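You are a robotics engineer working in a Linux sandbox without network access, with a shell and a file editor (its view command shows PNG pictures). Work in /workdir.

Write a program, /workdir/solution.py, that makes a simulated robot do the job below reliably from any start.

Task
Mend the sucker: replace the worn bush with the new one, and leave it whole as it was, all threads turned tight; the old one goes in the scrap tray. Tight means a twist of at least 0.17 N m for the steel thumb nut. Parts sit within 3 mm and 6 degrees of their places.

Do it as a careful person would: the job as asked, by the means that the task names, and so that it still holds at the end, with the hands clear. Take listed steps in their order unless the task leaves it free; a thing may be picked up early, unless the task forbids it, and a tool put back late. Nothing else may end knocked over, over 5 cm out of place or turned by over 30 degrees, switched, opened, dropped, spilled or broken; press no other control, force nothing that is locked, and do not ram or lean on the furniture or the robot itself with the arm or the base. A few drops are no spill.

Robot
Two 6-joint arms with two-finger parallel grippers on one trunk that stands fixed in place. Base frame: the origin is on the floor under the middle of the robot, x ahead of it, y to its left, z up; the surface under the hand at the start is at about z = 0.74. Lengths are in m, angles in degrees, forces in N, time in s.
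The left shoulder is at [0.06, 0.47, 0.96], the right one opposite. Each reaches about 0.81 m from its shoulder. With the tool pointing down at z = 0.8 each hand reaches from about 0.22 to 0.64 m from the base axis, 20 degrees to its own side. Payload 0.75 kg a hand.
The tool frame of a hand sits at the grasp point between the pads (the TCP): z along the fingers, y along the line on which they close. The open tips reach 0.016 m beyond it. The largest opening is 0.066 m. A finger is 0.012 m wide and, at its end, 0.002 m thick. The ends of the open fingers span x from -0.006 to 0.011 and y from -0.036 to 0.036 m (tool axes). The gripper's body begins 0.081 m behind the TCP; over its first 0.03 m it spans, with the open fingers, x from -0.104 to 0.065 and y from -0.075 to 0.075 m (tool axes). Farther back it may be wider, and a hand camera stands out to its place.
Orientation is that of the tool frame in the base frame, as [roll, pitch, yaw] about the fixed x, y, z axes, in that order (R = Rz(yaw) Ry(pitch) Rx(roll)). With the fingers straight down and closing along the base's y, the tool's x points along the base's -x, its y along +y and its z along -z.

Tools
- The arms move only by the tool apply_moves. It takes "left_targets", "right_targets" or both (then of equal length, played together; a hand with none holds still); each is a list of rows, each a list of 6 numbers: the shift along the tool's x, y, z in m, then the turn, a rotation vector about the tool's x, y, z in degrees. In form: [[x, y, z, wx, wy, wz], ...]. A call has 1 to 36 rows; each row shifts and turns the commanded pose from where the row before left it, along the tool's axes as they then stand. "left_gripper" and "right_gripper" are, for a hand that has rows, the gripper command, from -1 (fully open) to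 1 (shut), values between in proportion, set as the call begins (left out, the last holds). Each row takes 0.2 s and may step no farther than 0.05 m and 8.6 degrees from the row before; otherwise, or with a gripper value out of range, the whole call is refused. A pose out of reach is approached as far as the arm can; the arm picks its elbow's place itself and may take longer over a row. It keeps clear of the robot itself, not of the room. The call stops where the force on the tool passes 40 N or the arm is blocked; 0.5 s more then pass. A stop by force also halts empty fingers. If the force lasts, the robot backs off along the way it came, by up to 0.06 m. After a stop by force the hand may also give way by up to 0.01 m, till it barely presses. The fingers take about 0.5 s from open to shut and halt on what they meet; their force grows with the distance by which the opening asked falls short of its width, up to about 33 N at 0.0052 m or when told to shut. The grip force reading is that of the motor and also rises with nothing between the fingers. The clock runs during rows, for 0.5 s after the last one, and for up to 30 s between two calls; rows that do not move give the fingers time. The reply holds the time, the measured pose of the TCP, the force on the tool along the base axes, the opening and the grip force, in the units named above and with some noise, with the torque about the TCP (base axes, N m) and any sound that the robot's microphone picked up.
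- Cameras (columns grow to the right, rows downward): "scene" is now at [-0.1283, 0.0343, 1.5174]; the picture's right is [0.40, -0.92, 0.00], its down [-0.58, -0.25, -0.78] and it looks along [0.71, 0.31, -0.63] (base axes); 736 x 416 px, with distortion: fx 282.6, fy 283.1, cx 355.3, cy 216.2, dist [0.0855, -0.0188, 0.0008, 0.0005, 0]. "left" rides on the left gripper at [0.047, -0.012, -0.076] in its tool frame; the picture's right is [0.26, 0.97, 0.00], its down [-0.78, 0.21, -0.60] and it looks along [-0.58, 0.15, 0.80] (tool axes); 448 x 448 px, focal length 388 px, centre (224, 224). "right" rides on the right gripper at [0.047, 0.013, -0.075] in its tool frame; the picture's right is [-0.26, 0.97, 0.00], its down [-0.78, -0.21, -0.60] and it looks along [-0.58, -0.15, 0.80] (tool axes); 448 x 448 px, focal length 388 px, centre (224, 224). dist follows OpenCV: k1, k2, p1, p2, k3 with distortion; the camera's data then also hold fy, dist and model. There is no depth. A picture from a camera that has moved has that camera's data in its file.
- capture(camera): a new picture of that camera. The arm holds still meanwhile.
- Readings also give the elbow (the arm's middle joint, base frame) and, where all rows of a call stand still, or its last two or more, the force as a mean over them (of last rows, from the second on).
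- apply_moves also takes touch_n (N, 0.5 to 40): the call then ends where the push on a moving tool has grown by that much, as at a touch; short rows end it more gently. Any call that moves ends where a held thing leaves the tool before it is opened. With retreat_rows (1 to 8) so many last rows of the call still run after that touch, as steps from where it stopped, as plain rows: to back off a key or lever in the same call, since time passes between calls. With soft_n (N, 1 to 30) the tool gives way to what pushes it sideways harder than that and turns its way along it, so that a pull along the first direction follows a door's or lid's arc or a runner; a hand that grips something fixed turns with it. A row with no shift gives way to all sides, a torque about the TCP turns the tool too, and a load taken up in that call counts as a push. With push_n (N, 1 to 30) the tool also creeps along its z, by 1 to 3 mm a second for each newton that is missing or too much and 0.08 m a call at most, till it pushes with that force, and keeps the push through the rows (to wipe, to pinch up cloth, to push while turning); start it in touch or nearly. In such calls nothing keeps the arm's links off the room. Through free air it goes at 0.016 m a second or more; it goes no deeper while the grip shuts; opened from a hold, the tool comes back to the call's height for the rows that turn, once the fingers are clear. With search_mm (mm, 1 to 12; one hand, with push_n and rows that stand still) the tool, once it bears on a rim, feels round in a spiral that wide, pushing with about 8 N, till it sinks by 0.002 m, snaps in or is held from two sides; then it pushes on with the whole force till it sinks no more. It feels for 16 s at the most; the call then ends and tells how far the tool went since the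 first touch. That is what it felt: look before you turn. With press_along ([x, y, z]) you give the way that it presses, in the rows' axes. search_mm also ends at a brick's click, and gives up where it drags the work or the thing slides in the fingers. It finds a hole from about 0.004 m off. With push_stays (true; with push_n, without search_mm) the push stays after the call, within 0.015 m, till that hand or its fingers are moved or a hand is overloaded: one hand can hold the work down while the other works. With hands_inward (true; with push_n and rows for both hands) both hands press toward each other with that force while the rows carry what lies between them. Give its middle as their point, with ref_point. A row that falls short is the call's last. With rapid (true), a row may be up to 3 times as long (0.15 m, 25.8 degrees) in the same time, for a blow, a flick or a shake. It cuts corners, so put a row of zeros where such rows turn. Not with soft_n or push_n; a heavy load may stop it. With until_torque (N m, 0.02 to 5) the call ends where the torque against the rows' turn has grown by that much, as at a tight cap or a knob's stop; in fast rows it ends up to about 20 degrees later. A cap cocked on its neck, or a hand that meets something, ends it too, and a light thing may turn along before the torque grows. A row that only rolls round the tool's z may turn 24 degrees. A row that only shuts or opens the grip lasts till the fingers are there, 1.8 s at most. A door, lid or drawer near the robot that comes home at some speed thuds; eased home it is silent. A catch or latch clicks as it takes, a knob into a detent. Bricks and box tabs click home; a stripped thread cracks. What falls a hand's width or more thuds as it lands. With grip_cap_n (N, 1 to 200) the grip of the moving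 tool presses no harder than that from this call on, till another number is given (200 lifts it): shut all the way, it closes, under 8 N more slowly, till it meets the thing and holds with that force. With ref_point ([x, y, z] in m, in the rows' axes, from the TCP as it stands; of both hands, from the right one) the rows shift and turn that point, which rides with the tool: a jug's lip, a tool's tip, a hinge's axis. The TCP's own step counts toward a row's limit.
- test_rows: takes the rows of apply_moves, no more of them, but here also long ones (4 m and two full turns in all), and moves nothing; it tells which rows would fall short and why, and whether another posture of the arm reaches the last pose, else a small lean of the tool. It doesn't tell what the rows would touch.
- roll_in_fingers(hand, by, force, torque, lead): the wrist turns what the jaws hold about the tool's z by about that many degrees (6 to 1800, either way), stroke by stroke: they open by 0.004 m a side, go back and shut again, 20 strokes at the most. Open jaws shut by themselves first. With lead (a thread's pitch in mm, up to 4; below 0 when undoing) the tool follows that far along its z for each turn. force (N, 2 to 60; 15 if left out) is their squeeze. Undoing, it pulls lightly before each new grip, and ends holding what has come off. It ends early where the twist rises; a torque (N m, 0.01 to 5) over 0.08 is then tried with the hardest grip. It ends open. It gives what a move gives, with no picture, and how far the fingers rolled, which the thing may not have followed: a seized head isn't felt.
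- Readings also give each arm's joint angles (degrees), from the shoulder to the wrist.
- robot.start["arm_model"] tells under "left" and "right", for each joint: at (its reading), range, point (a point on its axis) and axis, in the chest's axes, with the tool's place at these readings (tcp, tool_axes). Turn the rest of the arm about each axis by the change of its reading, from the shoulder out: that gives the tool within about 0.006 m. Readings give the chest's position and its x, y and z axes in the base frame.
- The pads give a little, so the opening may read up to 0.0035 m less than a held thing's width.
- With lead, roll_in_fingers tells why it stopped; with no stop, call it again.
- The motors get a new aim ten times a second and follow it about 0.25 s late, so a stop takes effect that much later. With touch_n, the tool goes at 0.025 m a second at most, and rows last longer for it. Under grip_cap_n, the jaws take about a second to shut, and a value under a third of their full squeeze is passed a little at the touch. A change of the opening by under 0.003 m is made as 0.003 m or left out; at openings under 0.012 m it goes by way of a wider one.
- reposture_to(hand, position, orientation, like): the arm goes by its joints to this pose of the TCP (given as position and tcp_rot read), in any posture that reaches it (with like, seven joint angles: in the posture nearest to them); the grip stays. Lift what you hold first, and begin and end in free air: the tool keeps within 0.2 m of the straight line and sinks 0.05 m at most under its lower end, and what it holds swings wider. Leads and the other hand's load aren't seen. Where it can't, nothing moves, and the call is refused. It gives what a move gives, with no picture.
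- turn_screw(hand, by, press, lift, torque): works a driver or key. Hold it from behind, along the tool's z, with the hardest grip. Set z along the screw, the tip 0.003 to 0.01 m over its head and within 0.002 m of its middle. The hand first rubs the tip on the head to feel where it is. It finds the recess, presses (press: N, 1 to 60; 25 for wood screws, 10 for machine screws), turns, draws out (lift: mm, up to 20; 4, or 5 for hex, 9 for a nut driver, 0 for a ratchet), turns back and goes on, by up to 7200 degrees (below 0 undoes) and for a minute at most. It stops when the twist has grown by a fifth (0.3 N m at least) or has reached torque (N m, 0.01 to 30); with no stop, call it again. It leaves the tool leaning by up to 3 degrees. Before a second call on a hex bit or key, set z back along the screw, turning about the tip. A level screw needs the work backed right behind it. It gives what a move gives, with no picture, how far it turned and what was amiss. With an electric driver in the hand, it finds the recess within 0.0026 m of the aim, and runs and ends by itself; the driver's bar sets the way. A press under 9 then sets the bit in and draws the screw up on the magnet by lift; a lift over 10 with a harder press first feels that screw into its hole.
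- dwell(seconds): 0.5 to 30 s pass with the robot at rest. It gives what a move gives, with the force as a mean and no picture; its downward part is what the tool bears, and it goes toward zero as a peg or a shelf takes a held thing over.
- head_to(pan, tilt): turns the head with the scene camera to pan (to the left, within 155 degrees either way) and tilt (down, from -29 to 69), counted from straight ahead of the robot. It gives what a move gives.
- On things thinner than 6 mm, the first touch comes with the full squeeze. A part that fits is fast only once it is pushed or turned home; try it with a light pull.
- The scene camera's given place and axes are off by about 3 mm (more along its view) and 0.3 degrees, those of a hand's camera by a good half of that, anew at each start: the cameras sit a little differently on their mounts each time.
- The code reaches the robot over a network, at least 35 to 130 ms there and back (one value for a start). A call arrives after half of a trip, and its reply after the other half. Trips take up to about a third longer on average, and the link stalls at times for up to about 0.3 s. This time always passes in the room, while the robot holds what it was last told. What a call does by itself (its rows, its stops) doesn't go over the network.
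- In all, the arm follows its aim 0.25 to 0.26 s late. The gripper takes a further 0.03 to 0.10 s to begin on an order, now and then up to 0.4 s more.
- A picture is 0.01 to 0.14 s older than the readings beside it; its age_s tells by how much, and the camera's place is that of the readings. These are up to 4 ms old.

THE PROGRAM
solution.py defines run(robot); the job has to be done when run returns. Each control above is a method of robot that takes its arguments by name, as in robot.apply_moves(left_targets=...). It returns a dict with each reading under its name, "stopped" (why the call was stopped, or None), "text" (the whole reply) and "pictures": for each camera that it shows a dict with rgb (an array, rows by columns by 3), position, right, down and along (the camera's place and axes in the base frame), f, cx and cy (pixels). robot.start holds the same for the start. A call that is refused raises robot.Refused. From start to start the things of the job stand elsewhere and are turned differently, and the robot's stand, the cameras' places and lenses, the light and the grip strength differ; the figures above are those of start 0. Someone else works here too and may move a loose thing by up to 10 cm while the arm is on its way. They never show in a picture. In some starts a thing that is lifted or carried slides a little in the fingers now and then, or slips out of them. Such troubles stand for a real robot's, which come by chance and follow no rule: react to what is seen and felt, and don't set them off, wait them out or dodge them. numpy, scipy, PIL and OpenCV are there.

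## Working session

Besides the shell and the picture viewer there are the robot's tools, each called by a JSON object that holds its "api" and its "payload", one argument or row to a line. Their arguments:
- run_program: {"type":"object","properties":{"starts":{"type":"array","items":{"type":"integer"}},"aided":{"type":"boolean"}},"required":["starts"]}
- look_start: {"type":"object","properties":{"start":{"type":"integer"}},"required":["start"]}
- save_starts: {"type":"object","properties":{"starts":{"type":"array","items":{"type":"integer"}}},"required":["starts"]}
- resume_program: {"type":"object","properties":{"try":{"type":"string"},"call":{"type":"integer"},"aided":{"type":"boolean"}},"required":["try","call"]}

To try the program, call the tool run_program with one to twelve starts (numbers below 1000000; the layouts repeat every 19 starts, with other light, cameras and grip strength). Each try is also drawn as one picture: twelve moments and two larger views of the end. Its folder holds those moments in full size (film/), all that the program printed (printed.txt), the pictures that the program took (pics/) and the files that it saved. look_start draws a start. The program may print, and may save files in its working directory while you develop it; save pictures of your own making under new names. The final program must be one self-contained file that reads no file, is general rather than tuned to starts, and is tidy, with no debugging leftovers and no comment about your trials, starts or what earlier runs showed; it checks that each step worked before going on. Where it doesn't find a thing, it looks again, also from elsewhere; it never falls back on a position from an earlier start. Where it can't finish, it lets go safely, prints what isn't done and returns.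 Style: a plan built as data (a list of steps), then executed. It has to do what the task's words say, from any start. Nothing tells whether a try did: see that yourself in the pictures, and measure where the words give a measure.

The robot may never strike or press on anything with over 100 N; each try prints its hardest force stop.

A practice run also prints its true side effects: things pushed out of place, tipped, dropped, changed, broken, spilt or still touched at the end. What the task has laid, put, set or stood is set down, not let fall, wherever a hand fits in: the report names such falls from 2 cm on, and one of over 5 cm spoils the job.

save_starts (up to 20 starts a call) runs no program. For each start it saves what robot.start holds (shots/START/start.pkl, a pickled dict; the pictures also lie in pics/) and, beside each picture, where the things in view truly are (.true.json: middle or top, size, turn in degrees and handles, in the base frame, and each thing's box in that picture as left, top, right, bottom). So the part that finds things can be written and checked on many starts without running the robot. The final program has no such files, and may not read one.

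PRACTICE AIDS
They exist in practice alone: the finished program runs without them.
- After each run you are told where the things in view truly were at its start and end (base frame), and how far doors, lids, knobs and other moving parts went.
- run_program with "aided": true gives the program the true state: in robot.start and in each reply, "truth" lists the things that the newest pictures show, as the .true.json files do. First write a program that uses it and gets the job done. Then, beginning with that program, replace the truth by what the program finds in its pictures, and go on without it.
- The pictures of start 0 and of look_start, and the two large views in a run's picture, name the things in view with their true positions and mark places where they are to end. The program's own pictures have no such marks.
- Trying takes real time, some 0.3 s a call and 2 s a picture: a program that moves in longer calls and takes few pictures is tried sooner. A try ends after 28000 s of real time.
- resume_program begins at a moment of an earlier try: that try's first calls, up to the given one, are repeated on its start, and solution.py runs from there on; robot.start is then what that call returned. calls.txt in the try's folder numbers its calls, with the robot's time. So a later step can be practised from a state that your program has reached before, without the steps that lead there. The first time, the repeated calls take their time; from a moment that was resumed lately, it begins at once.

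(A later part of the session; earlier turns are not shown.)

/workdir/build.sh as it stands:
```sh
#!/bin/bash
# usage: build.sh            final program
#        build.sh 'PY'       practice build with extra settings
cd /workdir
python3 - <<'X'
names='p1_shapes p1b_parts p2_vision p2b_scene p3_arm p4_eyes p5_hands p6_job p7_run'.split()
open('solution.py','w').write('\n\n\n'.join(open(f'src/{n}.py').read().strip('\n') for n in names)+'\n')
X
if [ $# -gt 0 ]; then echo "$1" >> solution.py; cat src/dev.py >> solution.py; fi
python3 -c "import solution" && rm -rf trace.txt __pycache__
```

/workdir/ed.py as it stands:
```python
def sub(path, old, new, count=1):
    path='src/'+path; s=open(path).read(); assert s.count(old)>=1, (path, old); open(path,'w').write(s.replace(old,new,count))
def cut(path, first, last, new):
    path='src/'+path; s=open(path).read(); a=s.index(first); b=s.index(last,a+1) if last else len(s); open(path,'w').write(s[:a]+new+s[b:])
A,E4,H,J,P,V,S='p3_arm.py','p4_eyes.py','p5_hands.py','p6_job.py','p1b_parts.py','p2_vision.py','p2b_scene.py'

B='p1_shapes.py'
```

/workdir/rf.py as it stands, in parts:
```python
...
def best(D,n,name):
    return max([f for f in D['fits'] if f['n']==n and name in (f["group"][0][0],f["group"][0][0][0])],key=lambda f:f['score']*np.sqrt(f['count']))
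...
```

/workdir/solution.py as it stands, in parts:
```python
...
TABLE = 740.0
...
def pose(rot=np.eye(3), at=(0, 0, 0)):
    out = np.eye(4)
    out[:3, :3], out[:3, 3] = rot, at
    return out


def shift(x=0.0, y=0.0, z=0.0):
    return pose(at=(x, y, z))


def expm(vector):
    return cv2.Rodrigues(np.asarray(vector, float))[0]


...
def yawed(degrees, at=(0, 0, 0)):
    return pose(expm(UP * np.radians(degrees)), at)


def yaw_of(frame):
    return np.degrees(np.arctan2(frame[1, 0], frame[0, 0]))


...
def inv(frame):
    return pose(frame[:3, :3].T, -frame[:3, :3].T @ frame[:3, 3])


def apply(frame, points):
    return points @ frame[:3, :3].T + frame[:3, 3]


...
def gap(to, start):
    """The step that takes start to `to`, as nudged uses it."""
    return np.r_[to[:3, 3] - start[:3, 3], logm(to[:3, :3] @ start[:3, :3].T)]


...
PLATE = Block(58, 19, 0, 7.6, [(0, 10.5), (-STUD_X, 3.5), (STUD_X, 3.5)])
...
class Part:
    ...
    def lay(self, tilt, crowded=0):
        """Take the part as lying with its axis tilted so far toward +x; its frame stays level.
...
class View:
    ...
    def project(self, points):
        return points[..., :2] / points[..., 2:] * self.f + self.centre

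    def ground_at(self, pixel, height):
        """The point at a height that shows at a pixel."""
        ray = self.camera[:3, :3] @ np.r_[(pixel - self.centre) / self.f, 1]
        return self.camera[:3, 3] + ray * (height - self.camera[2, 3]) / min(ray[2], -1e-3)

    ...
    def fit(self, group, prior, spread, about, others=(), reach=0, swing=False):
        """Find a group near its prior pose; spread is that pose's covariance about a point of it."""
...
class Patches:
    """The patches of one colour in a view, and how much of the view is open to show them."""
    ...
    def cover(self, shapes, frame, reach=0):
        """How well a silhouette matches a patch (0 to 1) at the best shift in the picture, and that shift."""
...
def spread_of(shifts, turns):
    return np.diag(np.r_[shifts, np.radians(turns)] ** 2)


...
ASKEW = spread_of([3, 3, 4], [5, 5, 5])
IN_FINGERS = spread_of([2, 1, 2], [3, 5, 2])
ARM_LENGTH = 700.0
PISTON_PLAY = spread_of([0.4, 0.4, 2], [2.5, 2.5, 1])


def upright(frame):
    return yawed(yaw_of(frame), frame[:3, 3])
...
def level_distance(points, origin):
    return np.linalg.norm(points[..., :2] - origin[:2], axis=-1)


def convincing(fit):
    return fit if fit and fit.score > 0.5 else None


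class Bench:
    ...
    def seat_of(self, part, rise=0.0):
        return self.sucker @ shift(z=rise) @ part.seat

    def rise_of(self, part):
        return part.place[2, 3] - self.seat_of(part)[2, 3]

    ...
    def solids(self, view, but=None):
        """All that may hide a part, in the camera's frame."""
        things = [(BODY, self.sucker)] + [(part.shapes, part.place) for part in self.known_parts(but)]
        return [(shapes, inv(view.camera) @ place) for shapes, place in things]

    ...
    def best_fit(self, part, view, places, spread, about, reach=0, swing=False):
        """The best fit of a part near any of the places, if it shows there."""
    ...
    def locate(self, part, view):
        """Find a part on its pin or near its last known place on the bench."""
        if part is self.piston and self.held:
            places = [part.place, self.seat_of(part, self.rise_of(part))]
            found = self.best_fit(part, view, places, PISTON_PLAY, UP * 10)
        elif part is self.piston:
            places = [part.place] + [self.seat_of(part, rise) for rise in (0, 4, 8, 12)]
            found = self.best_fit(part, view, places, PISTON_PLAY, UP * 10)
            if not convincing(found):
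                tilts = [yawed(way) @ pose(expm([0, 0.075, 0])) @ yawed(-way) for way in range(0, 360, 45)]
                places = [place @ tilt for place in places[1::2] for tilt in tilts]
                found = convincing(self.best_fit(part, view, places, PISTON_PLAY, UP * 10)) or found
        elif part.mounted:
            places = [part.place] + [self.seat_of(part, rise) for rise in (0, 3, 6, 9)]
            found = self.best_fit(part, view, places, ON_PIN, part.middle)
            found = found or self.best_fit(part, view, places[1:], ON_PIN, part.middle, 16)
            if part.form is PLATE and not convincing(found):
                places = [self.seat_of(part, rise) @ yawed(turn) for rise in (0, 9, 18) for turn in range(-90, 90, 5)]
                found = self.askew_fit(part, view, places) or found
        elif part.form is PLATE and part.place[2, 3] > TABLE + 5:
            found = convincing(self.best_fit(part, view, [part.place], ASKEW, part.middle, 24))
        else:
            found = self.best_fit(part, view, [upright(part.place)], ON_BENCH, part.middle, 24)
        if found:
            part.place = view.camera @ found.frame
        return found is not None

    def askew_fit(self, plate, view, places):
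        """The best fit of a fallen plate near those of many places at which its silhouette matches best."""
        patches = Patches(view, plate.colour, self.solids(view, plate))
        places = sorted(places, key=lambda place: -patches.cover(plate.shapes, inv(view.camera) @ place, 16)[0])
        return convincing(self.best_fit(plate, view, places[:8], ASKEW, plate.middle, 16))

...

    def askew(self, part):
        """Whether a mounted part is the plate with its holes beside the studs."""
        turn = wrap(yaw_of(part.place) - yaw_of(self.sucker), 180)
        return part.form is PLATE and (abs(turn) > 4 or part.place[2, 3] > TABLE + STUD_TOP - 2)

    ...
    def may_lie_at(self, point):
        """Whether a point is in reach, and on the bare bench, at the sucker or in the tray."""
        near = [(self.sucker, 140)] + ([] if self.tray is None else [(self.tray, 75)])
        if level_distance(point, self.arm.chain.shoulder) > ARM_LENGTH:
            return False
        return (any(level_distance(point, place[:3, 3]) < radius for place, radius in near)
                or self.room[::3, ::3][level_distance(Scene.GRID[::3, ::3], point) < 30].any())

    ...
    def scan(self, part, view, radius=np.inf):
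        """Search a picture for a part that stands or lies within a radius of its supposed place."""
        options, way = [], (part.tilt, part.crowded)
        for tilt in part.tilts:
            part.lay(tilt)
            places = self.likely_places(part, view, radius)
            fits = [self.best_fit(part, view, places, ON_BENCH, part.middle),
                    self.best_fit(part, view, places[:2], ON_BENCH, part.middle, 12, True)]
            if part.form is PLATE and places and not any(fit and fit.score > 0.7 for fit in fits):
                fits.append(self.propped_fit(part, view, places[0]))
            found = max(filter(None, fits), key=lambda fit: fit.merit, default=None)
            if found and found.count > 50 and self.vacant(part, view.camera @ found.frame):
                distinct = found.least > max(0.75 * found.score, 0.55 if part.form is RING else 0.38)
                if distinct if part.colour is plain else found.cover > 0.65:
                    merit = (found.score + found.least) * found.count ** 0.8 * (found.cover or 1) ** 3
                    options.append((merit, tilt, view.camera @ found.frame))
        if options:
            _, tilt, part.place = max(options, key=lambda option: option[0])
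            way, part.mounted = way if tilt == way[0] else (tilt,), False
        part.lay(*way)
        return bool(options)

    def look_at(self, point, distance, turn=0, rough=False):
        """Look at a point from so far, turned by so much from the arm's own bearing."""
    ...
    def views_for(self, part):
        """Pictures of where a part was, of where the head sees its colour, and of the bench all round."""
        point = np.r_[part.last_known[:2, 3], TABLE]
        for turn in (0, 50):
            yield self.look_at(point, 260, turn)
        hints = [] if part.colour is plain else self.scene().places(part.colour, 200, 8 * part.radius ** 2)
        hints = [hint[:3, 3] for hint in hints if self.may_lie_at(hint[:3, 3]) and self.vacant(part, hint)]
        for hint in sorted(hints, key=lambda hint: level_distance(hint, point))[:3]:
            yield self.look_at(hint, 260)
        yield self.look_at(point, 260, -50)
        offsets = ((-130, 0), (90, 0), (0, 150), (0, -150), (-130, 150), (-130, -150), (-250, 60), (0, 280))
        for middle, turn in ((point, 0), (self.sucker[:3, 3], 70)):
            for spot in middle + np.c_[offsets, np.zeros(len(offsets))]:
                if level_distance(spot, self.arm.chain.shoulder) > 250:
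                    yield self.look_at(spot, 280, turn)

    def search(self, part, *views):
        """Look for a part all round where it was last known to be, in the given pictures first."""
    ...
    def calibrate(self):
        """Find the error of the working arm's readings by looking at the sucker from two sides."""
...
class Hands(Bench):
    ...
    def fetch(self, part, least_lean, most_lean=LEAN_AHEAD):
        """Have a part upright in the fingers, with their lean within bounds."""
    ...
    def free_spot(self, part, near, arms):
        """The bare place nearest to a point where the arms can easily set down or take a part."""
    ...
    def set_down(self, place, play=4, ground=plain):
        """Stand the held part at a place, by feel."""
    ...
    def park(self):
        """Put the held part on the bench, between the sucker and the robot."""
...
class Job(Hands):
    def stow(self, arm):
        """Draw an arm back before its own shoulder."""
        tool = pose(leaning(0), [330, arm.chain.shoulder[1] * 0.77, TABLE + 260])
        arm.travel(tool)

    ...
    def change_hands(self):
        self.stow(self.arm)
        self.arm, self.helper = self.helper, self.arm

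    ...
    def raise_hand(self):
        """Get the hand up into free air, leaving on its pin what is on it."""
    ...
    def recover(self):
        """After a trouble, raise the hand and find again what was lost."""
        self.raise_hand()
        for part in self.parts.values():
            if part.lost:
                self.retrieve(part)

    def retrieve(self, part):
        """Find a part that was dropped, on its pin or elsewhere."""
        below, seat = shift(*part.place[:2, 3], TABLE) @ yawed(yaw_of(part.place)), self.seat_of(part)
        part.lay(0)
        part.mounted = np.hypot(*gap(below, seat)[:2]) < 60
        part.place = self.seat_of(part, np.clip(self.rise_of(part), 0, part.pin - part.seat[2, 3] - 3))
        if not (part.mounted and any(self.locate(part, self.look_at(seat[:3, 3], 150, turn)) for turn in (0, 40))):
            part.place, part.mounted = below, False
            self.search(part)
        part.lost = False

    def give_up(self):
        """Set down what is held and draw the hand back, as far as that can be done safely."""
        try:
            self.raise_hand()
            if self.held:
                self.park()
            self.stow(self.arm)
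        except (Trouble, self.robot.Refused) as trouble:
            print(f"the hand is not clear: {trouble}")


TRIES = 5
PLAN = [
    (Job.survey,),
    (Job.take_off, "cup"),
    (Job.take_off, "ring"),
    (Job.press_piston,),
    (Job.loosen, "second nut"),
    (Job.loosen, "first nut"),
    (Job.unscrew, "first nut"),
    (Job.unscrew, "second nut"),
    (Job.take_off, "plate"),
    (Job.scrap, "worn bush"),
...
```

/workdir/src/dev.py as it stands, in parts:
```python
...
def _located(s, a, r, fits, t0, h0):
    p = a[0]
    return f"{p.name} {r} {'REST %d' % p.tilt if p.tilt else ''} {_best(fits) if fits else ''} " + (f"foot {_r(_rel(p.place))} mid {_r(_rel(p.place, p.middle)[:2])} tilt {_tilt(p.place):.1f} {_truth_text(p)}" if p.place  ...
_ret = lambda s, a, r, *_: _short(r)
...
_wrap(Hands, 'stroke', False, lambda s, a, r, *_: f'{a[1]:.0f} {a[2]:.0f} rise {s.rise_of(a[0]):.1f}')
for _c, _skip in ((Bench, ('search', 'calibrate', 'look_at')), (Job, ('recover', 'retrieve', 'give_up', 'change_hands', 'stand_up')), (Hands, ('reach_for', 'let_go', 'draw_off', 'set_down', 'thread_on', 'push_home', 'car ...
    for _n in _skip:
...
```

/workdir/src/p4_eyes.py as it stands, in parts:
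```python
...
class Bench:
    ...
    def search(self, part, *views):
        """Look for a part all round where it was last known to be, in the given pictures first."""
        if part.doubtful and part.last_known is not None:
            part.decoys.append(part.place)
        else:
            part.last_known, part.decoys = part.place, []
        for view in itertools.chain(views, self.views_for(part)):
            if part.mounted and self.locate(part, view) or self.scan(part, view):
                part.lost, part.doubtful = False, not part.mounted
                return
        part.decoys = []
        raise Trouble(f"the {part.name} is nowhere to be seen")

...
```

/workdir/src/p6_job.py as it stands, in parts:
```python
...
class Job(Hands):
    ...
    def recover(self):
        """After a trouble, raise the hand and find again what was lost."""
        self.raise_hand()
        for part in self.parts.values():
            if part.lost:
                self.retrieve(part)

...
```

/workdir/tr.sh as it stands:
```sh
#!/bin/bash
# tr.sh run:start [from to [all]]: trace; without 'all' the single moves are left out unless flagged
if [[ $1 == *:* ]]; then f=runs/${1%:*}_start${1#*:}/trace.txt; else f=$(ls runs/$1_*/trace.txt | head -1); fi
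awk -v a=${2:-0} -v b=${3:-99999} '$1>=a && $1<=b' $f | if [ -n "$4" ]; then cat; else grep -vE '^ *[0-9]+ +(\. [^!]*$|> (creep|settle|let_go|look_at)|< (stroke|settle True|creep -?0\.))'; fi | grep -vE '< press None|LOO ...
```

View /workdir/v/a.png

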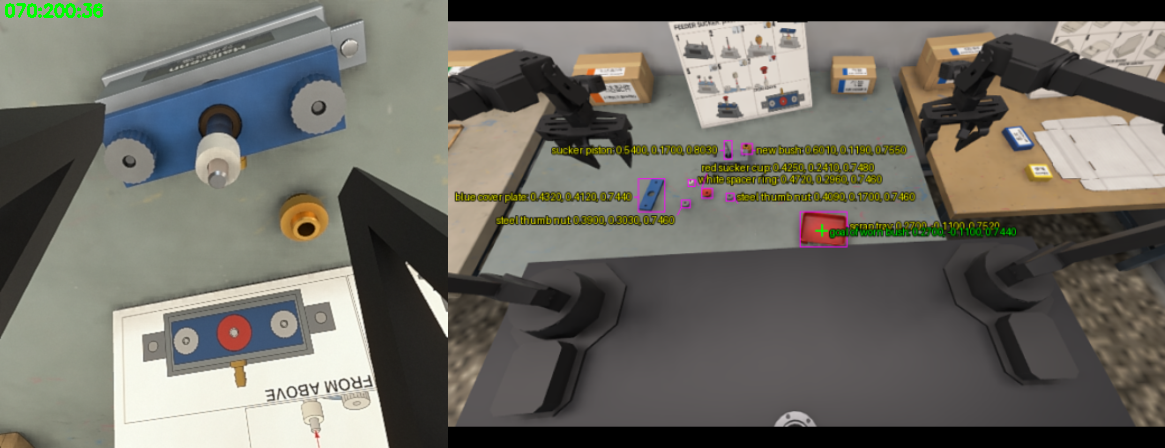

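```bash
cd /workdir; python3 - <<'X'
from ed import *
sub(E4,'ARM_LENGTH = 700.0','ARM_LENGTH, HIDDEN_STRIP = 700.0, 270.0')
sub(E4,'''        """Whether a point is in reach, and on the bare bench, at the sucker or in the tray."""''',
'''        """Whether a point is in reach, and at the sucker, in the tray, on the bare bench or hidden by the trunk."""''')
sub(E4,'''        return (any(level_distance(point, place[:3, 3]) < radius for place, radius in near)
''','''        return (any(level_distance(point, place[:3, 3]) < radius for place, radius in near) or point[0] < HIDDEN_STRIP
''')
sub(E4,'''        offsets = ((-130, 0), (90, 0), (0, 150), (0, -150), (-130, 150), (-130, -150), (-250, 60), (0, 280))
''','''        offsets = ((-130, 0), (90, 0), (0, 150), (0, -150), (-130, 150), (-130, -150), (-250, 60), (-270, -110),
                   (0, 280), (0, -320), (-170, -320))
''')
sub(E4,'''                if level_distance(spot, self.arm.chain.shoulder) > 250:''','''                if 250 < level_distance(spot, self.arm.chain.shoulder) < ARM_LENGTH + 30:''')
# locate gives the fit
sub(E4,'''        """Find a part on its pin or near its last known place on the bench."""''','''        """Find a part on its pin or near its last known place on the bench; gives the fit, if there is one."""''')
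sub(E4,'''            part.place = view.camera @ found.frame
        return found is not None
''','''            part.place = view.camera @ found.frame
        return found
''')
sub(E4,'''            if part.form is PLATE and not convincing(found):
                places = [self.seat_of(part, rise) @ yawed(turn) for rise in (0, 9, 18) for turn in range(-90, 90, 5)]
                found = self.askew_fit(part, view, places) or found
''','''            if part.form is PLATE and not convincing(found):
                found = self.hanging_fit(part, view) or found
''')
cut(E4,'''    def askew_fit(''','''    def askew(''','''    def best_matches(self, part, view, places):
        """Those of many places at which a part's silhouette matches a patch of its colour best."""
        patches = Patches(view, part.colour, self.solids(view, part))
        covers = np.array([patches.cover(part.shapes, inv(view.camera) @ place, 16)[0] for place in places])
        return [places[k] for k in np.argsort(-covers)[:8] if covers[k] > 0.4]

    def hanging_fit(self, plate, view):
        """The best fit of a plate that has fallen back over the piston, turned and tipped any way."""
        places = [self.seat_of(plate, rise) @ yawed(turn) for rise in (0, 9, 18) for turn in range(-90, 90, 5)]
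        places = self.best_matches(plate, view, places)[:4]
        if places:
            middle = yawed(yaw_of(places[0]), self.seat_of(plate, 14)[:3, 3])
            places += self.best_matches(plate, view, [middle @ tip for tip in PLATE_TIPS])
        return convincing(self.best_fit(plate, view, [plate.place] + places, ASKEW, plate.middle, 16))

    def propped_fit(self, plate, view, place):
        """The best fit of a plate that seems to lie flat at a place, but rests on other things."""
        pixel = view.project(apply(inv(view.camera), place[:3, 3]))
        heights = [TABLE + max(12, np.abs(tip[2, :2]) @ PLATE.high[:2]) for tip in PLATE_TIPS]
        places = [yawed(yaw_of(place), view.ground_at(pixel, height)) @ tip for tip, height in zip(PLATE_TIPS, heights)]
        return convincing(self.best_fit(plate, view, self.best_matches(plate, view, places), ASKEW, plate.middle, 16))

''')
sub(E4,'''PISTON_PLAY = spread_of([0.4, 0.4, 2], [2.5, 2.5, 1])
''','''PISTON_PLAY = spread_of([0.4, 0.4, 2], [2.5, 2.5, 1])
PLATE_TIPS = [yawed(turn) @ pose(expm(np.radians([cant, pitch, 0])))
              for turn in range(-24, 25, 6) for cant in (-25, 0, 25) for pitch in range(-40, 41, 10)]
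''')
sub(E4,'''            if part.form is PLATE and places and not any(fit and fit.score > 0.7 for fit in fits):
                fits.append(self.propped_fit(part, view, places[0]))
''','''            if part.form is PLATE and places and not any(fit and fit.score > 0.7 for fit in fits):
                fits = [*map(convincing, fits), self.propped_fit(part, view, places[0])]
''')
cut(J,'''    def retrieve(''','''    def give_up(''','''    def retrieve(self, part):
        """Find a part that was dropped, on its pin or elsewhere."""
        below, seat = shift(*part.place[:2, 3], TABLE) @ yawed(yaw_of(part.place)), self.seat_of(part)
        part.lay(0)
        part.mounted = np.hypot(*gap(below, seat)[:2]) < 60
        part.place = self.seat_of(part, np.clip(self.rise_of(part), 0, part.pin - part.seat[2, 3] - 3))
        views = (self.look_at(seat[:3, 3], 150, turn) for turn in (0, 40, -40))
        if not (part.mounted and any(convincing(self.locate(part, view)) for view in views)):
            part.place, part.mounted = below, False
            try:
                self.search(part)
            except Trouble:
                self.bring_back(part)
        part.lost = False

    def bring_back(self, part):
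        """Let the other hand search its side of the bench, and set the part where both hands reach it."""
        self.change_hands()
        try:
            self.calibrate()
            self.search(part)
            self.fetch(part, 0)
            self.set_down(self.free_spot(part, self.sucker[:3, 3], self.arms.values()))
        finally:
            self.empty_hand()
            self.change_hands()

    def empty_hand(self):
        self.raise_hand()
        if self.held:
            self.park()

''')
sub(J,'''            self.raise_hand()
            if self.held:
                self.park()
            self.stow(self.arm)
''','''            self.empty_hand()
            self.stow(self.arm)
''')
X
./build.sh; grep -n "locate(" src/p[4-6]*.py | cut -c1-170; awk 'length>120' solution.py
for a in 206:460:465 210:1184:1189 208:1010:1015 201:483:488 204:956:961; do IFS=: read s x y <<<$a; echo $s $(grep "==" runs/070_start$s/trace.txt | tail -2 | head -1) $(sed -n ${x},${y}p runs/070_start$s/calls.txt | tr '\n' ';'); done
```

```text
src/p4_eyes.py:115:    def locate(self, part, view):
src/p4_eyes.py:273:            if part.mounted and self.locate(part, view) or self.scan(part, view):
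src/p5_hands.py:97:            if not (self.scan(part, view, 35) if part.doubtful and part.form in TILTS else self.locate(part, view)):
src/p5_hands.py:107:            if self.locate(part, self.sight()):
src/p5_hands.py:239:        if not (self.scan(part, view, 35) if fallen else self.locate(part, view)):
src/p5_hands.py:245:            self.locate(self.piston, view)
src/p5_hands.py:309:        if not self.locate(part, self.sight()):
src/p5_hands.py:413:        return self.locate(part, view) and self.rise_of(part) < play and not self.askew(part)
src/p6_job.py:81:        if not self.locate(piston, view):
src/p6_job.py:166:            if not self.locate(part, self.sight()):
src/p6_job.py:234:            if not self.locate(part, view) or abs(self.rise_of(part)) > 3:
src/p6_job.py:264:        if not (part.mounted and any(convincing(self.locate(part, view)) for view in views)):
206 469 == 9 @call 469 clock 675.5 460 654.0 s apply_moves;461 654.7 s reposture_to;462 656.3 s apply_moves;463 658.9 s apply_moves;464 663.8 s apply_moves;465 663.9 s capture;
210 1168 == 17 @call 1168 clock 1994.0 1184 2017.4 s apply_moves;1185 2018.2 s reposture_to;1186 2019.6 s apply_moves;1187 2020.4 s apply_moves;1188 2023.0 s apply_moves;1189 2023.1 s capture;
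208 996 == 18 @call 996 clock 1374.8 1010 1395.7 s apply_moves;1011 1396.5 s reposture_to;1012 1397.9 s apply_moves;1013 1398.7 s apply_moves;1014 1400.9 s apply_moves;1015 1400.9 s capture;
201 455 == 9 @call 455 clock 626.7 483 662.4 s apply_moves;484 663.2 s reposture_to;485 664.6 s apply_moves;486 665.5 s apply_moves;487 667.6 s apply_moves;488 667.7 s capture;
204 874 == 17 @call 874 clock 1247.1 956 1464.2 s apply_moves;957 1465.1 s reposture_to;958 1466.5 s apply_moves;959 1467.5 s apply_moves;960 1469.3 s apply_moves;961 1469.5 s capture;
```

```bash
cd /workdir; python3 - <<'X'
from ed import *
sub(E4,'''        part.decoys = []
        raise''','''        part.lost, part.decoys = True, []
        raise''')
sub('dev.py','''f"{p.name} {r} {'REST''','''f"{p.name} {bool(r)} {'REST''')
sub('dev.py',"'change_hands', 'stand_up'","'change_hands', 'bring_back'")
X
cat > cases.txt <<'X'
def lose(job, name):
    p = job.parts[name]; p.lost = True; p.place = job.sucker @ shift(z=120); p.mounted = p.firm = False
    job.recover()
X
./build.sh "$(cat cases.txt)
CASES={658.9:(('070_start206',8,0),[(lose,'plate')]+PLAN[8:10]),
2020.4:(('070_start210',17,0),[(lose,'ring')]+PLAN[17:18]),
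1398.7:(('070_start208',18,0),[(lose,'cup')]+PLAN[18:]),
665.5:(('070_start201',9,0),[(lose,'worn bush')]+PLAN[9:10]),
1467.5:(('070_start204',17,0),[(lose,'ring')]+PLAN[17:18])}"
```

```text
(no output)
```

{"api": "resume_program", "payload": {
  "try": "070_start206",
  "call": 463,
  "aided": true
}}

```text
start 206: the program ran to its end; ended at 848 s after 125 calls; force stops 0; side effects: none; picture: runs/071_start206/film.png
truly, at the start (base frame, m): new bush middle [0.457, 0.131, 0.755], turned 26.0 degrees; blue cover plate middle [0.54, 0.12, 0.804], turned -90.0 degrees; white spacer ring middle [0.54, 0.12, 0.832], turned -90.0 degrees; steel thumb nut middle [0.54, 0.165, 0.814], turned -90.0 degrees; steel thumb nut middle [0.54, 0.075, 0.814], turned -90.0 degrees; red sucker cup middle [0.54, 0.12, 0.847], turned -90.0 degrees; worn bush middle [0.54, 0.12, 0.793], turned -90.0 degrees; scrap tray top [0.27, -0.16, 0.744], turned -101.0 degrees; scrap tray middle [0.27, -0.16, 0.752], turned -101.0 degrees
truly, at the end (base frame, m): sucker piston middle [0.54, 0.12, 0.803], turned -91.0 degrees; new bush middle [0.457, 0.131, 0.755], turned 26.0 degrees; blue cover plate middle [0.331, 0.071, 0.744], turned 125.0 degrees; white spacer ring middle [0.447, 0.22, 0.746], turned -86.0 degrees; steel thumb nut middle [0.401, 0.266, 0.746], turned -76.0 degrees; steel thumb nut middle [0.49, 0.266, 0.746], turned -160.0 degrees; red sucker cup middle [0.377, 0.2, 0.752], turned -137.0 degrees; worn bush middle [0.266, -0.159, 0.759], turned -122.0 degrees; scrap tray top [0.27, -0.16, 0.744], turned -101.0 degrees; scrap tray middle [0.27, -0.16, 0.752], turned -101.0 degrees
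[455] take off plate: the left hand has been forced off its way
The sucker is mended, and the worn bush is in the scrap tray.

calls 568 pictures 24 real 132 clock 795.0
```

{"api": "resume_program", "payload": {
  "try": "070_start210",
  "call": 1187,
  "aided": true
}}

```text
start 210: the program ran to its end; ended at 2129 s after 77 calls; force stops 2, the hardest at 40 N; side effects: none; picture: runs/072_start210/film.png
truly, at the start (base frame, m): new bush middle [0.515, 0.053, 0.755], turned 96.0 degrees; blue cover plate middle [0.54, 0.17, 0.804], turned -90.0 degrees; steel thumb nut middle [0.54, 0.215, 0.814], turned -90.0 degrees; steel thumb nut middle [0.54, 0.125, 0.814], turned -90.0 degrees; red sucker cup middle [0.54, 0.17, 0.847], turned -90.0 degrees; worn bush middle [0.54, 0.17, 0.793], turned -90.0 degrees; scrap tray top [0.27, -0.11, 0.744], turned -101.0 degrees; scrap tray middle [0.27, -0.11, 0.752], turned -101.0 degrees
truly, at the end (base frame, m): sucker piston middle [0.54, 0.17, 0.802], turned -95.0 degrees; new bush middle [0.54, 0.17, 0.793], turned 162.0 degrees; blue cover plate middle [0.539, 0.171, 0.804], turned -90.0 degrees; white spacer ring middle [0.54, 0.17, 0.832], turned 37.0 degrees; steel thumb nut middle [0.54, 0.215, 0.814], turned -111.0 degrees; steel thumb nut middle [0.54, 0.125, 0.814], turned 124.0 degrees; red sucker cup middle [0.427, 0.236, 0.748], turned -91.0 degrees; worn bush middle [0.277, -0.112, 0.759], turned -117.0 degrees; scrap tray top [0.27, -0.11, 0.744], turned -101.0 degrees; leaflet middle [0.814, 0.059, 0.873], turned -77.0 degrees; scrap tray middle [0.27, -0.11, 0.752], turned -101.0 degrees
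The sucker is mended, and the worn bush is in the scrap tray.

calls 1245 pictures 17 real 107 clock 2128.5
```

{"api": "resume_program", "payload": {
  "try": "070_start208",
  "call": 1013,
  "aided": true
}}

```text
start 208: the program ran to its end; ended at 2863 s after 568 calls; force stops 0; side effects: none; picture: runs/073_start208/film.png
truly, at the start (base frame, m): new bush middle [0.609, 0.306, 0.755], turned 20.0 degrees; blue cover plate middle [0.54, 0.17, 0.804], turned -90.0 degrees; steel thumb nut middle [0.54, 0.215, 0.814], turned -90.0 degrees; steel thumb nut middle [0.54, 0.125, 0.814], turned -90.0 degrees; red sucker cup middle [0.54, 0.17, 0.847], turned -90.0 degrees; scrap tray top [0.27, -0.11, 0.744], turned -101.0 degrees; scrap tray middle [0.27, -0.11, 0.752], turned -101.0 degrees
truly, at the end (base frame, m): sucker piston middle [0.54, 0.17, 0.802], turned -94.0 degrees; new bush middle [0.54, 0.17, 0.793], turned -6.0 degrees; blue cover plate middle [0.54, 0.17, 0.804], turned -90.0 degrees; white spacer ring middle [0.539, 0.17, 0.832], turned 7.0 degrees; steel thumb nut middle [0.54, 0.215, 0.814], turned -129.0 degrees; steel thumb nut middle [0.54, 0.125, 0.814], turned -83.0 degrees; red sucker cup middle [0.561, -0.132, 0.752], turned -26.0 degrees; worn bush middle [0.274, -0.101, 0.759], turned -118.0 degrees; scrap tray top [0.27, -0.11, 0.744], turned -101.0 degrees; scrap tray middle [0.27, -0.11, 0.752], turned -101.0 degrees
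[1143] snap on cup: the cup is nowhere to be seen
[1224] snap on cup: the cup is nowhere to be seen
[1338] snap on cup: the cup is nowhere to be seen
[1422] snap on cup: the cup is nowhere to be seen
[1560] snap on cup: the cup is nowhere to be seen
Not done: snap on cup, stand clear

calls 1564 pictures 243 real 1066 clock 2863.2
```

{"api": "resume_program", "payload": {
  "try": "070_start201",
  "call": 486,
  "aided": true
}}

```text
start 201: the program ran to its end; ended at 1093 s after 190 calls; force stops 1, the hardest at 40 N; side effects: none; picture: runs/074_start201/film.png
truly, at the start (base frame, m): sucker piston middle [0.54, 0.17, 0.802], turned -90.0 degrees; new bush middle [0.601, 0.119, 0.755], turned 163.0 degrees; blue cover plate middle [0.54, 0.17, 0.804], turned -90.0 degrees; white spacer ring middle [0.54, 0.17, 0.832], turned -90.0 degrees; steel thumb nut middle [0.54, 0.215, 0.814], turned -90.0 degrees; steel thumb nut middle [0.54, 0.125, 0.814], turned -90.0 degrees; red sucker cup middle [0.54, 0.17, 0.847], turned -90.0 degrees; worn bush middle [0.54, 0.17, 0.793], turned -90.0 degrees; scrap tray top [0.27, -0.11, 0.744], turned -101.0 degrees; scrap tray middle [0.27, -0.11, 0.752], turned -101.0 degrees
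truly, at the end (base frame, m): sucker piston middle [0.54, 0.17, 0.803], turned -93.0 degrees; new bush middle [0.601, 0.119, 0.755], turned 163.0 degrees; worn bush middle [0.275, -0.107, 0.759], turned 109.0 degrees; scrap tray top [0.27, -0.11, 0.744], turned -101.0 degrees; scrap tray middle [0.27, -0.11, 0.752], turned -101.0 degrees
The sucker is mended, and the worn bush is in the scrap tray.

calls 645 pictures 61 real 340 clock 1093.2
```

{"api": "resume_program", "payload": {
  "try": "070_start204",
  "call": 959,
  "aided": true
}}

```text
start 204: the program ran to its end; ended at 3810 s after 747 calls; force stops 0; side effects: none; picture: runs/075_start204/film.png
truly, at the start (base frame, m): new bush middle [0.331, 0.201, 0.755], turned -157.0 degrees; blue cover plate middle [0.509, 0.255, 0.804], turned -45.0 degrees; steel thumb nut middle [0.477, 0.286, 0.814], turned -45.0 degrees; steel thumb nut middle [0.541, 0.223, 0.814], turned -45.0 degrees; red sucker cup middle [0.509, 0.255, 0.847], turned -45.0 degrees; scrap tray top [0.516, -0.134, 0.744], turned -56.0 degrees; scrap tray middle [0.516, -0.134, 0.752], turned -56.0 degrees; leaflet middle [0.726, 0.406, 0.873], turned -46.0 degrees
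truly, at the end (base frame, m): sucker piston middle [0.509, 0.255, 0.803], turned -34.0 degrees; blue cover plate middle [0.51, 0.254, 0.804], turned -45.0 degrees; steel thumb nut middle [0.477, 0.286, 0.814], turned -82.0 degrees; steel thumb nut middle [0.541, 0.223, 0.814], turned -72.0 degrees; red sucker cup middle [0.374, 0.327, 0.748], turned -44.0 degrees; worn bush middle [0.514, -0.136, 0.759], turned -91.0 degrees; scrap tray top [0.516, -0.134, 0.744], turned -56.0 degrees; scrap tray middle [0.516, -0.134, 0.752], turned -56.0 degrees
[1025] put on ring: the fingers could not be put round the ring
[1085] put on ring: the ring is nowhere to be seen
[1217] put on ring: the fingers could not be put round the ring
[1323] put on ring: the ring is nowhere to be seen
[1617] put on ring: the ring is nowhere to be seen
Not done: put on ring

calls 1621 pictures 307 real 1926 clock 3809.9
```

```bash
cd /workdir; ./tr.sh 073:208 1000 1143 | grep -E "scan cup (True|False [0-9R])|RAISED|change_hands|bring_back|calibrate|> search" | cut -c1-150 | sed -E 's/ mid \[[^]]*\]//' | head -40
```

```text
1007 > search cup
1029 < scan cup True REST 66 0.47/70 foot [226.3 -257.3 -0.4] tilt 1.0 | true [302 21] foot -10 tilt 67
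1032 < scan cup False REST 66 0.21/152 foot [226.3 -257.3 -0.4] tilt 1.0 | true [302 21] foot -10 tilt 67
1032 > search cup 
1032 < scan cup False REST 66 0.22/175 foot [226.3 -257.3 -0.4] tilt 1.0 | true [302 21] foot -10 tilt 67
1034 < scan cup False REST 66 foot [226.3 -257.3 -0.4] tilt 1.0 | true [302 21] foot -10 tilt 67
1036 < scan cup False REST 66 foot [226.3 -257.3 -0.4] tilt 1.0 | true [302 21] foot -10 tilt 67
1040 < scan cup False REST 66 foot [226.3 -257.3 -0.4] tilt 1.0 | true [302 21] foot -10 tilt 67
1042 < scan cup False REST 66 foot [226.3 -257.3 -0.4] tilt 1.0 | true [302 21] foot -10 tilt 67
1044 < scan cup False REST 66 foot [226.3 -257.3 -0.4] tilt 1.0 | true [302 21] foot -10 tilt 67
1047 < scan cup False REST 66 foot [226.3 -257.3 -0.4] tilt 1.0 | true [302 21] foot -10 tilt 67
1049 < scan cup False REST 66 foot [226.3 -257.3 -0.4] tilt 1.0 | true [302 21] foot -10 tilt 67
1051 < scan cup False REST 66 foot [226.3 -257.3 -0.4] tilt 1.0 | true [302 21] foot -10 tilt 67
1054 < scan cup False REST 66 foot [226.3 -257.3 -0.4] tilt 1.0 | true [302 21] foot -10 tilt 67
1056 < scan cup False REST 66 foot [226.3 -257.3 -0.4] tilt 1.0 | true [302 21] foot -10 tilt 67
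1058 < scan cup False REST 66 0.36/154 foot [226.3 -257.3 -0.4] tilt 1.0 | true [302 21] foot -10 tilt 67
1060 < scan cup False REST 66 foot [226.3 -257.3 -0.4] tilt 1.0 | true [302 21] foot -10 tilt 67
1063 < scan cup False REST 66 0.39/130 foot [226.3 -257.3 -0.4] tilt 1.0 | true [302 21] foot -10 tilt 67
1065 < scan cup False REST 66 foot [226.3 -257.3 -0.4] tilt 1.0 | true [302 21] foot -10 tilt 67
1067 < scan cup False REST 66 foot [226.3 -257.3 -0.4] tilt 1.0 | true [302 21] foot -10 tilt 67
1070 < scan cup False REST 66 foot [226.3 -257.3 -0.4] tilt 1.0 | true [302 21] foot -10 tilt 67
1072 < scan cup False REST 66 foot [226.3 -257.3 -0.4] tilt 1.0 | true [302 21] foot -10 tilt 67
1074 < scan cup False REST 66 foot [226.3 -257.3 -0.4] tilt 1.0 | true [302 21] foot -10 tilt 67
1077 < scan cup False REST 66 foot [226.3 -257.3 -0.4] tilt 1.0 | true [302 21] foot -10 tilt 67
1079 < scan cup False REST 66 foot [226.3 -257.3 -0.4] tilt 1.0 | true [302 21] foot -10 tilt 67
1081 < scan cup False REST 66 0.33/149 foot [226.3 -257.3 -0.4] tilt 1.0 | true [302 21] foot -10 tilt 67
1084 < scan cup False REST 66 foot [226.3 -257.3 -0.4] tilt 1.0 | true [302 21] foot -10 tilt 67
1086 < scan cup True REST -66 0.31/114 foot [338.7 -239.9 -0.8] tilt 0.2 | true [302 21] foot -10 tilt 67
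1088 < scan cup False REST -66 0.17/180 foot [338.7 -239.9 -0.8] tilt 0.2 | true [302 21] foot -10 tilt 67
1088 > search cup 
1088 < scan cup False REST -66 0.18/135 foot [338.7 -239.9 -0.8] tilt 0.2 | true [302 21] foot -10 tilt 67
1091 < scan cup False REST -66 foot [338.7 -239.9 -0.8] tilt 0.2 | true [302 21] foot -10 tilt 67
1093 < scan cup False REST -66 foot [338.7 -239.9 -0.8] tilt 0.2 | true [302 21] foot -10 tilt 67
1096 < scan cup False REST -66 foot [338.7 -239.9 -0.8] tilt 0.2 | true [302 21] foot -10 tilt 67
1099 < scan cup False REST -66 foot [338.7 -239.9 -0.8] tilt 0.2 | true [302 21] foot -10 tilt 67
1101 < scan cup False REST -66 foot [338.7 -239.9 -0.8] tilt 0.2 | true [302 21] foot -10 tilt 67
1103 < scan cup False REST -66 foot [338.7 -239.9 -0.8] tilt 0.2 | true [302 21] foot -10 tilt 67
1106 < scan cup False REST -66 foot [338.7 -239.9 -0.8] tilt 0.2 | true [302 21] foot -10 tilt 67
1108 < scan cup False REST -66 foot [338.7 -239.9 -0.8] tilt 0.2 | true [302 21] foot -10 tilt 67
1110 < scan cup False REST -66 foot [338.7 -239.9 -0.8] tilt 0.2 | true [302 21] foot -10 tilt 67
```

```bash
cd /workdir; ./tr.sh 075:204 870 1090 | grep -E "(scan|locate) ring True|RAISED|change_hands|bring_back" | cut -c1-150 | sed -E 's/ mid \[[^]]*\]//' | head -24; python3 t28.py ring 1000 075:204 | cut -c1-600
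```

```text
883 < locate ring True 0.41/92 foot [-1.1 -4.8 83.6] tilt 0.3 
885 < locate ring True 0.44/95 foot [-4.4 1.1 84.1] tilt 1.0 
890 < scan ring True REST -90 0.95/59 foot [41.8 61.4 -0] tilt 0.1 
911 < scan ring True REST -90 0.64/139 foot [-6.2 198.1 -1.2] tilt 0.1 
921 < scan ring True REST -90 0.98/53 foot [-41.5 -27.6 0.3] tilt 0.1 
925 < scan ring True REST -90 0.72/86 foot [-23.6 -12.1 65.3] tilt 0.2 
931 < scan ring True REST -90 0.76/53 foot [117.1 -3 -0.4] tilt 0.3 
940 < scan ring True REST -90 0.98/52 foot [-41.8 -27.4 0.6] tilt 0.0 
944 < scan ring True REST -90 0.72/86 foot [-47.7 -18.3 65.6] tilt 0.0 
981 < scan ring True REST -90 0.93/52 foot [45.1 40.5 -0.2] tilt 0.1 
1025 < scan ring True REST -90 0.86/67 foot [-61 131.9 0.2] tilt 0.1 
1025 < reach_for RAISED Trouble the fingers could not be put round the ring
1025 < carry_to_pin RAISED Trouble the fingers could not be put round the ring
1025 STEP RAISED the fingers could not be put round the ring
1085 < search RAISED Trouble the ring is nowhere to be seen
1085 < reach_for RAISED Trouble the ring is nowhere to be seen
1085 < carry_to_pin RAISED Trouble the ring is nowhere to be seen
1085 STEP RAISED the ring is nowhere to be seen
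075:204 
```

```bash
cd /workdir && ls && cat build.sh && wc -l src/*.py && cat cases.txt
```

```text
ba.py
ba2.py
build.sh
cases.txt
dl.py
e6.py
e7.py
ed.py
final_v1.py
m2.py
mk.py
mont.py
nuts.py
pics
rf.py
runs
shots
solution.py
src
src_ctx10
src_ctx11
src_ctx5
src_ctx6
src_ctx7
src_ctx8
src_ctx9
start0
steps.sh
t1.py
t10.py
t11.py
t12.py
t13.py
t14.py
t15.py
t16.py
t17.py
t18.py
t19.py
t2.py
t20.py
t21.py
t22.py
t23.py
t24.py
t25.py
t26.py
t27.py
t28.py
t29.py
t3.py
t30.py
t31.py
t32.py
t33.py
t34.py
t35.py
t36.py
t37.py
t38.py
t39.py
t4.py
t40.py
t41.py
t42.py
t43.py
t44.py
t45.py
t5.py
t6.py
t7.py
t8.py
t9.py
tr.sh
v
wr.py
#!/bin/bash
# usage: build.sh            final program
#        build.sh 'PY'       practice build with extra settings
cd /workdir
python3 - <<'X'
names='p1_shapes p1b_parts p2_vision p2b_scene p3_arm p4_eyes p5_hands p6_job p7_run'.split()
open('solution.py','w').write('\n\n\n'.join(open(f'src/{n}.py').read().strip('\n') for n in names)+'\n')
X
if [ $# -gt 0 ]; then echo "$1" >> solution.py; cat src/dev.py >> solution.py; fi
python3 -c "import solution" && rm -rf trace.txt __pycache__
    60 src/base0.py
   205 src/dev.py
    22 src/e1.py
    29 src/e10.py
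    20 src/e11.py
    43 src/e2.py
    44 src/e3.py
    12 src/e4.py
    15 src/e5.py
    14 src/e6.py
    14 src/e7.py
    18 src/e8.py
    20 src/e9.py
   251 src/p1_shapes.py
   142 src/p1b_parts.py
   247 src/p2_vision.py
    66 src/p2b_scene.py
   363 src/p3_arm.py
   290 src/p4_eyes.py
   419 src/p5_hands.py
   320 src/p6_job.py
    27 src/p7_run.py
   136 src/vis0.py
    27 src/x1.py
    84 src/x_job0.py
  2888 total
def lose(job, name):
    p = job.parts[name]; p.lost = True; p.place = job.sucker @ shift(z=120); p.mounted = p.firm = False
    job.recover()
```

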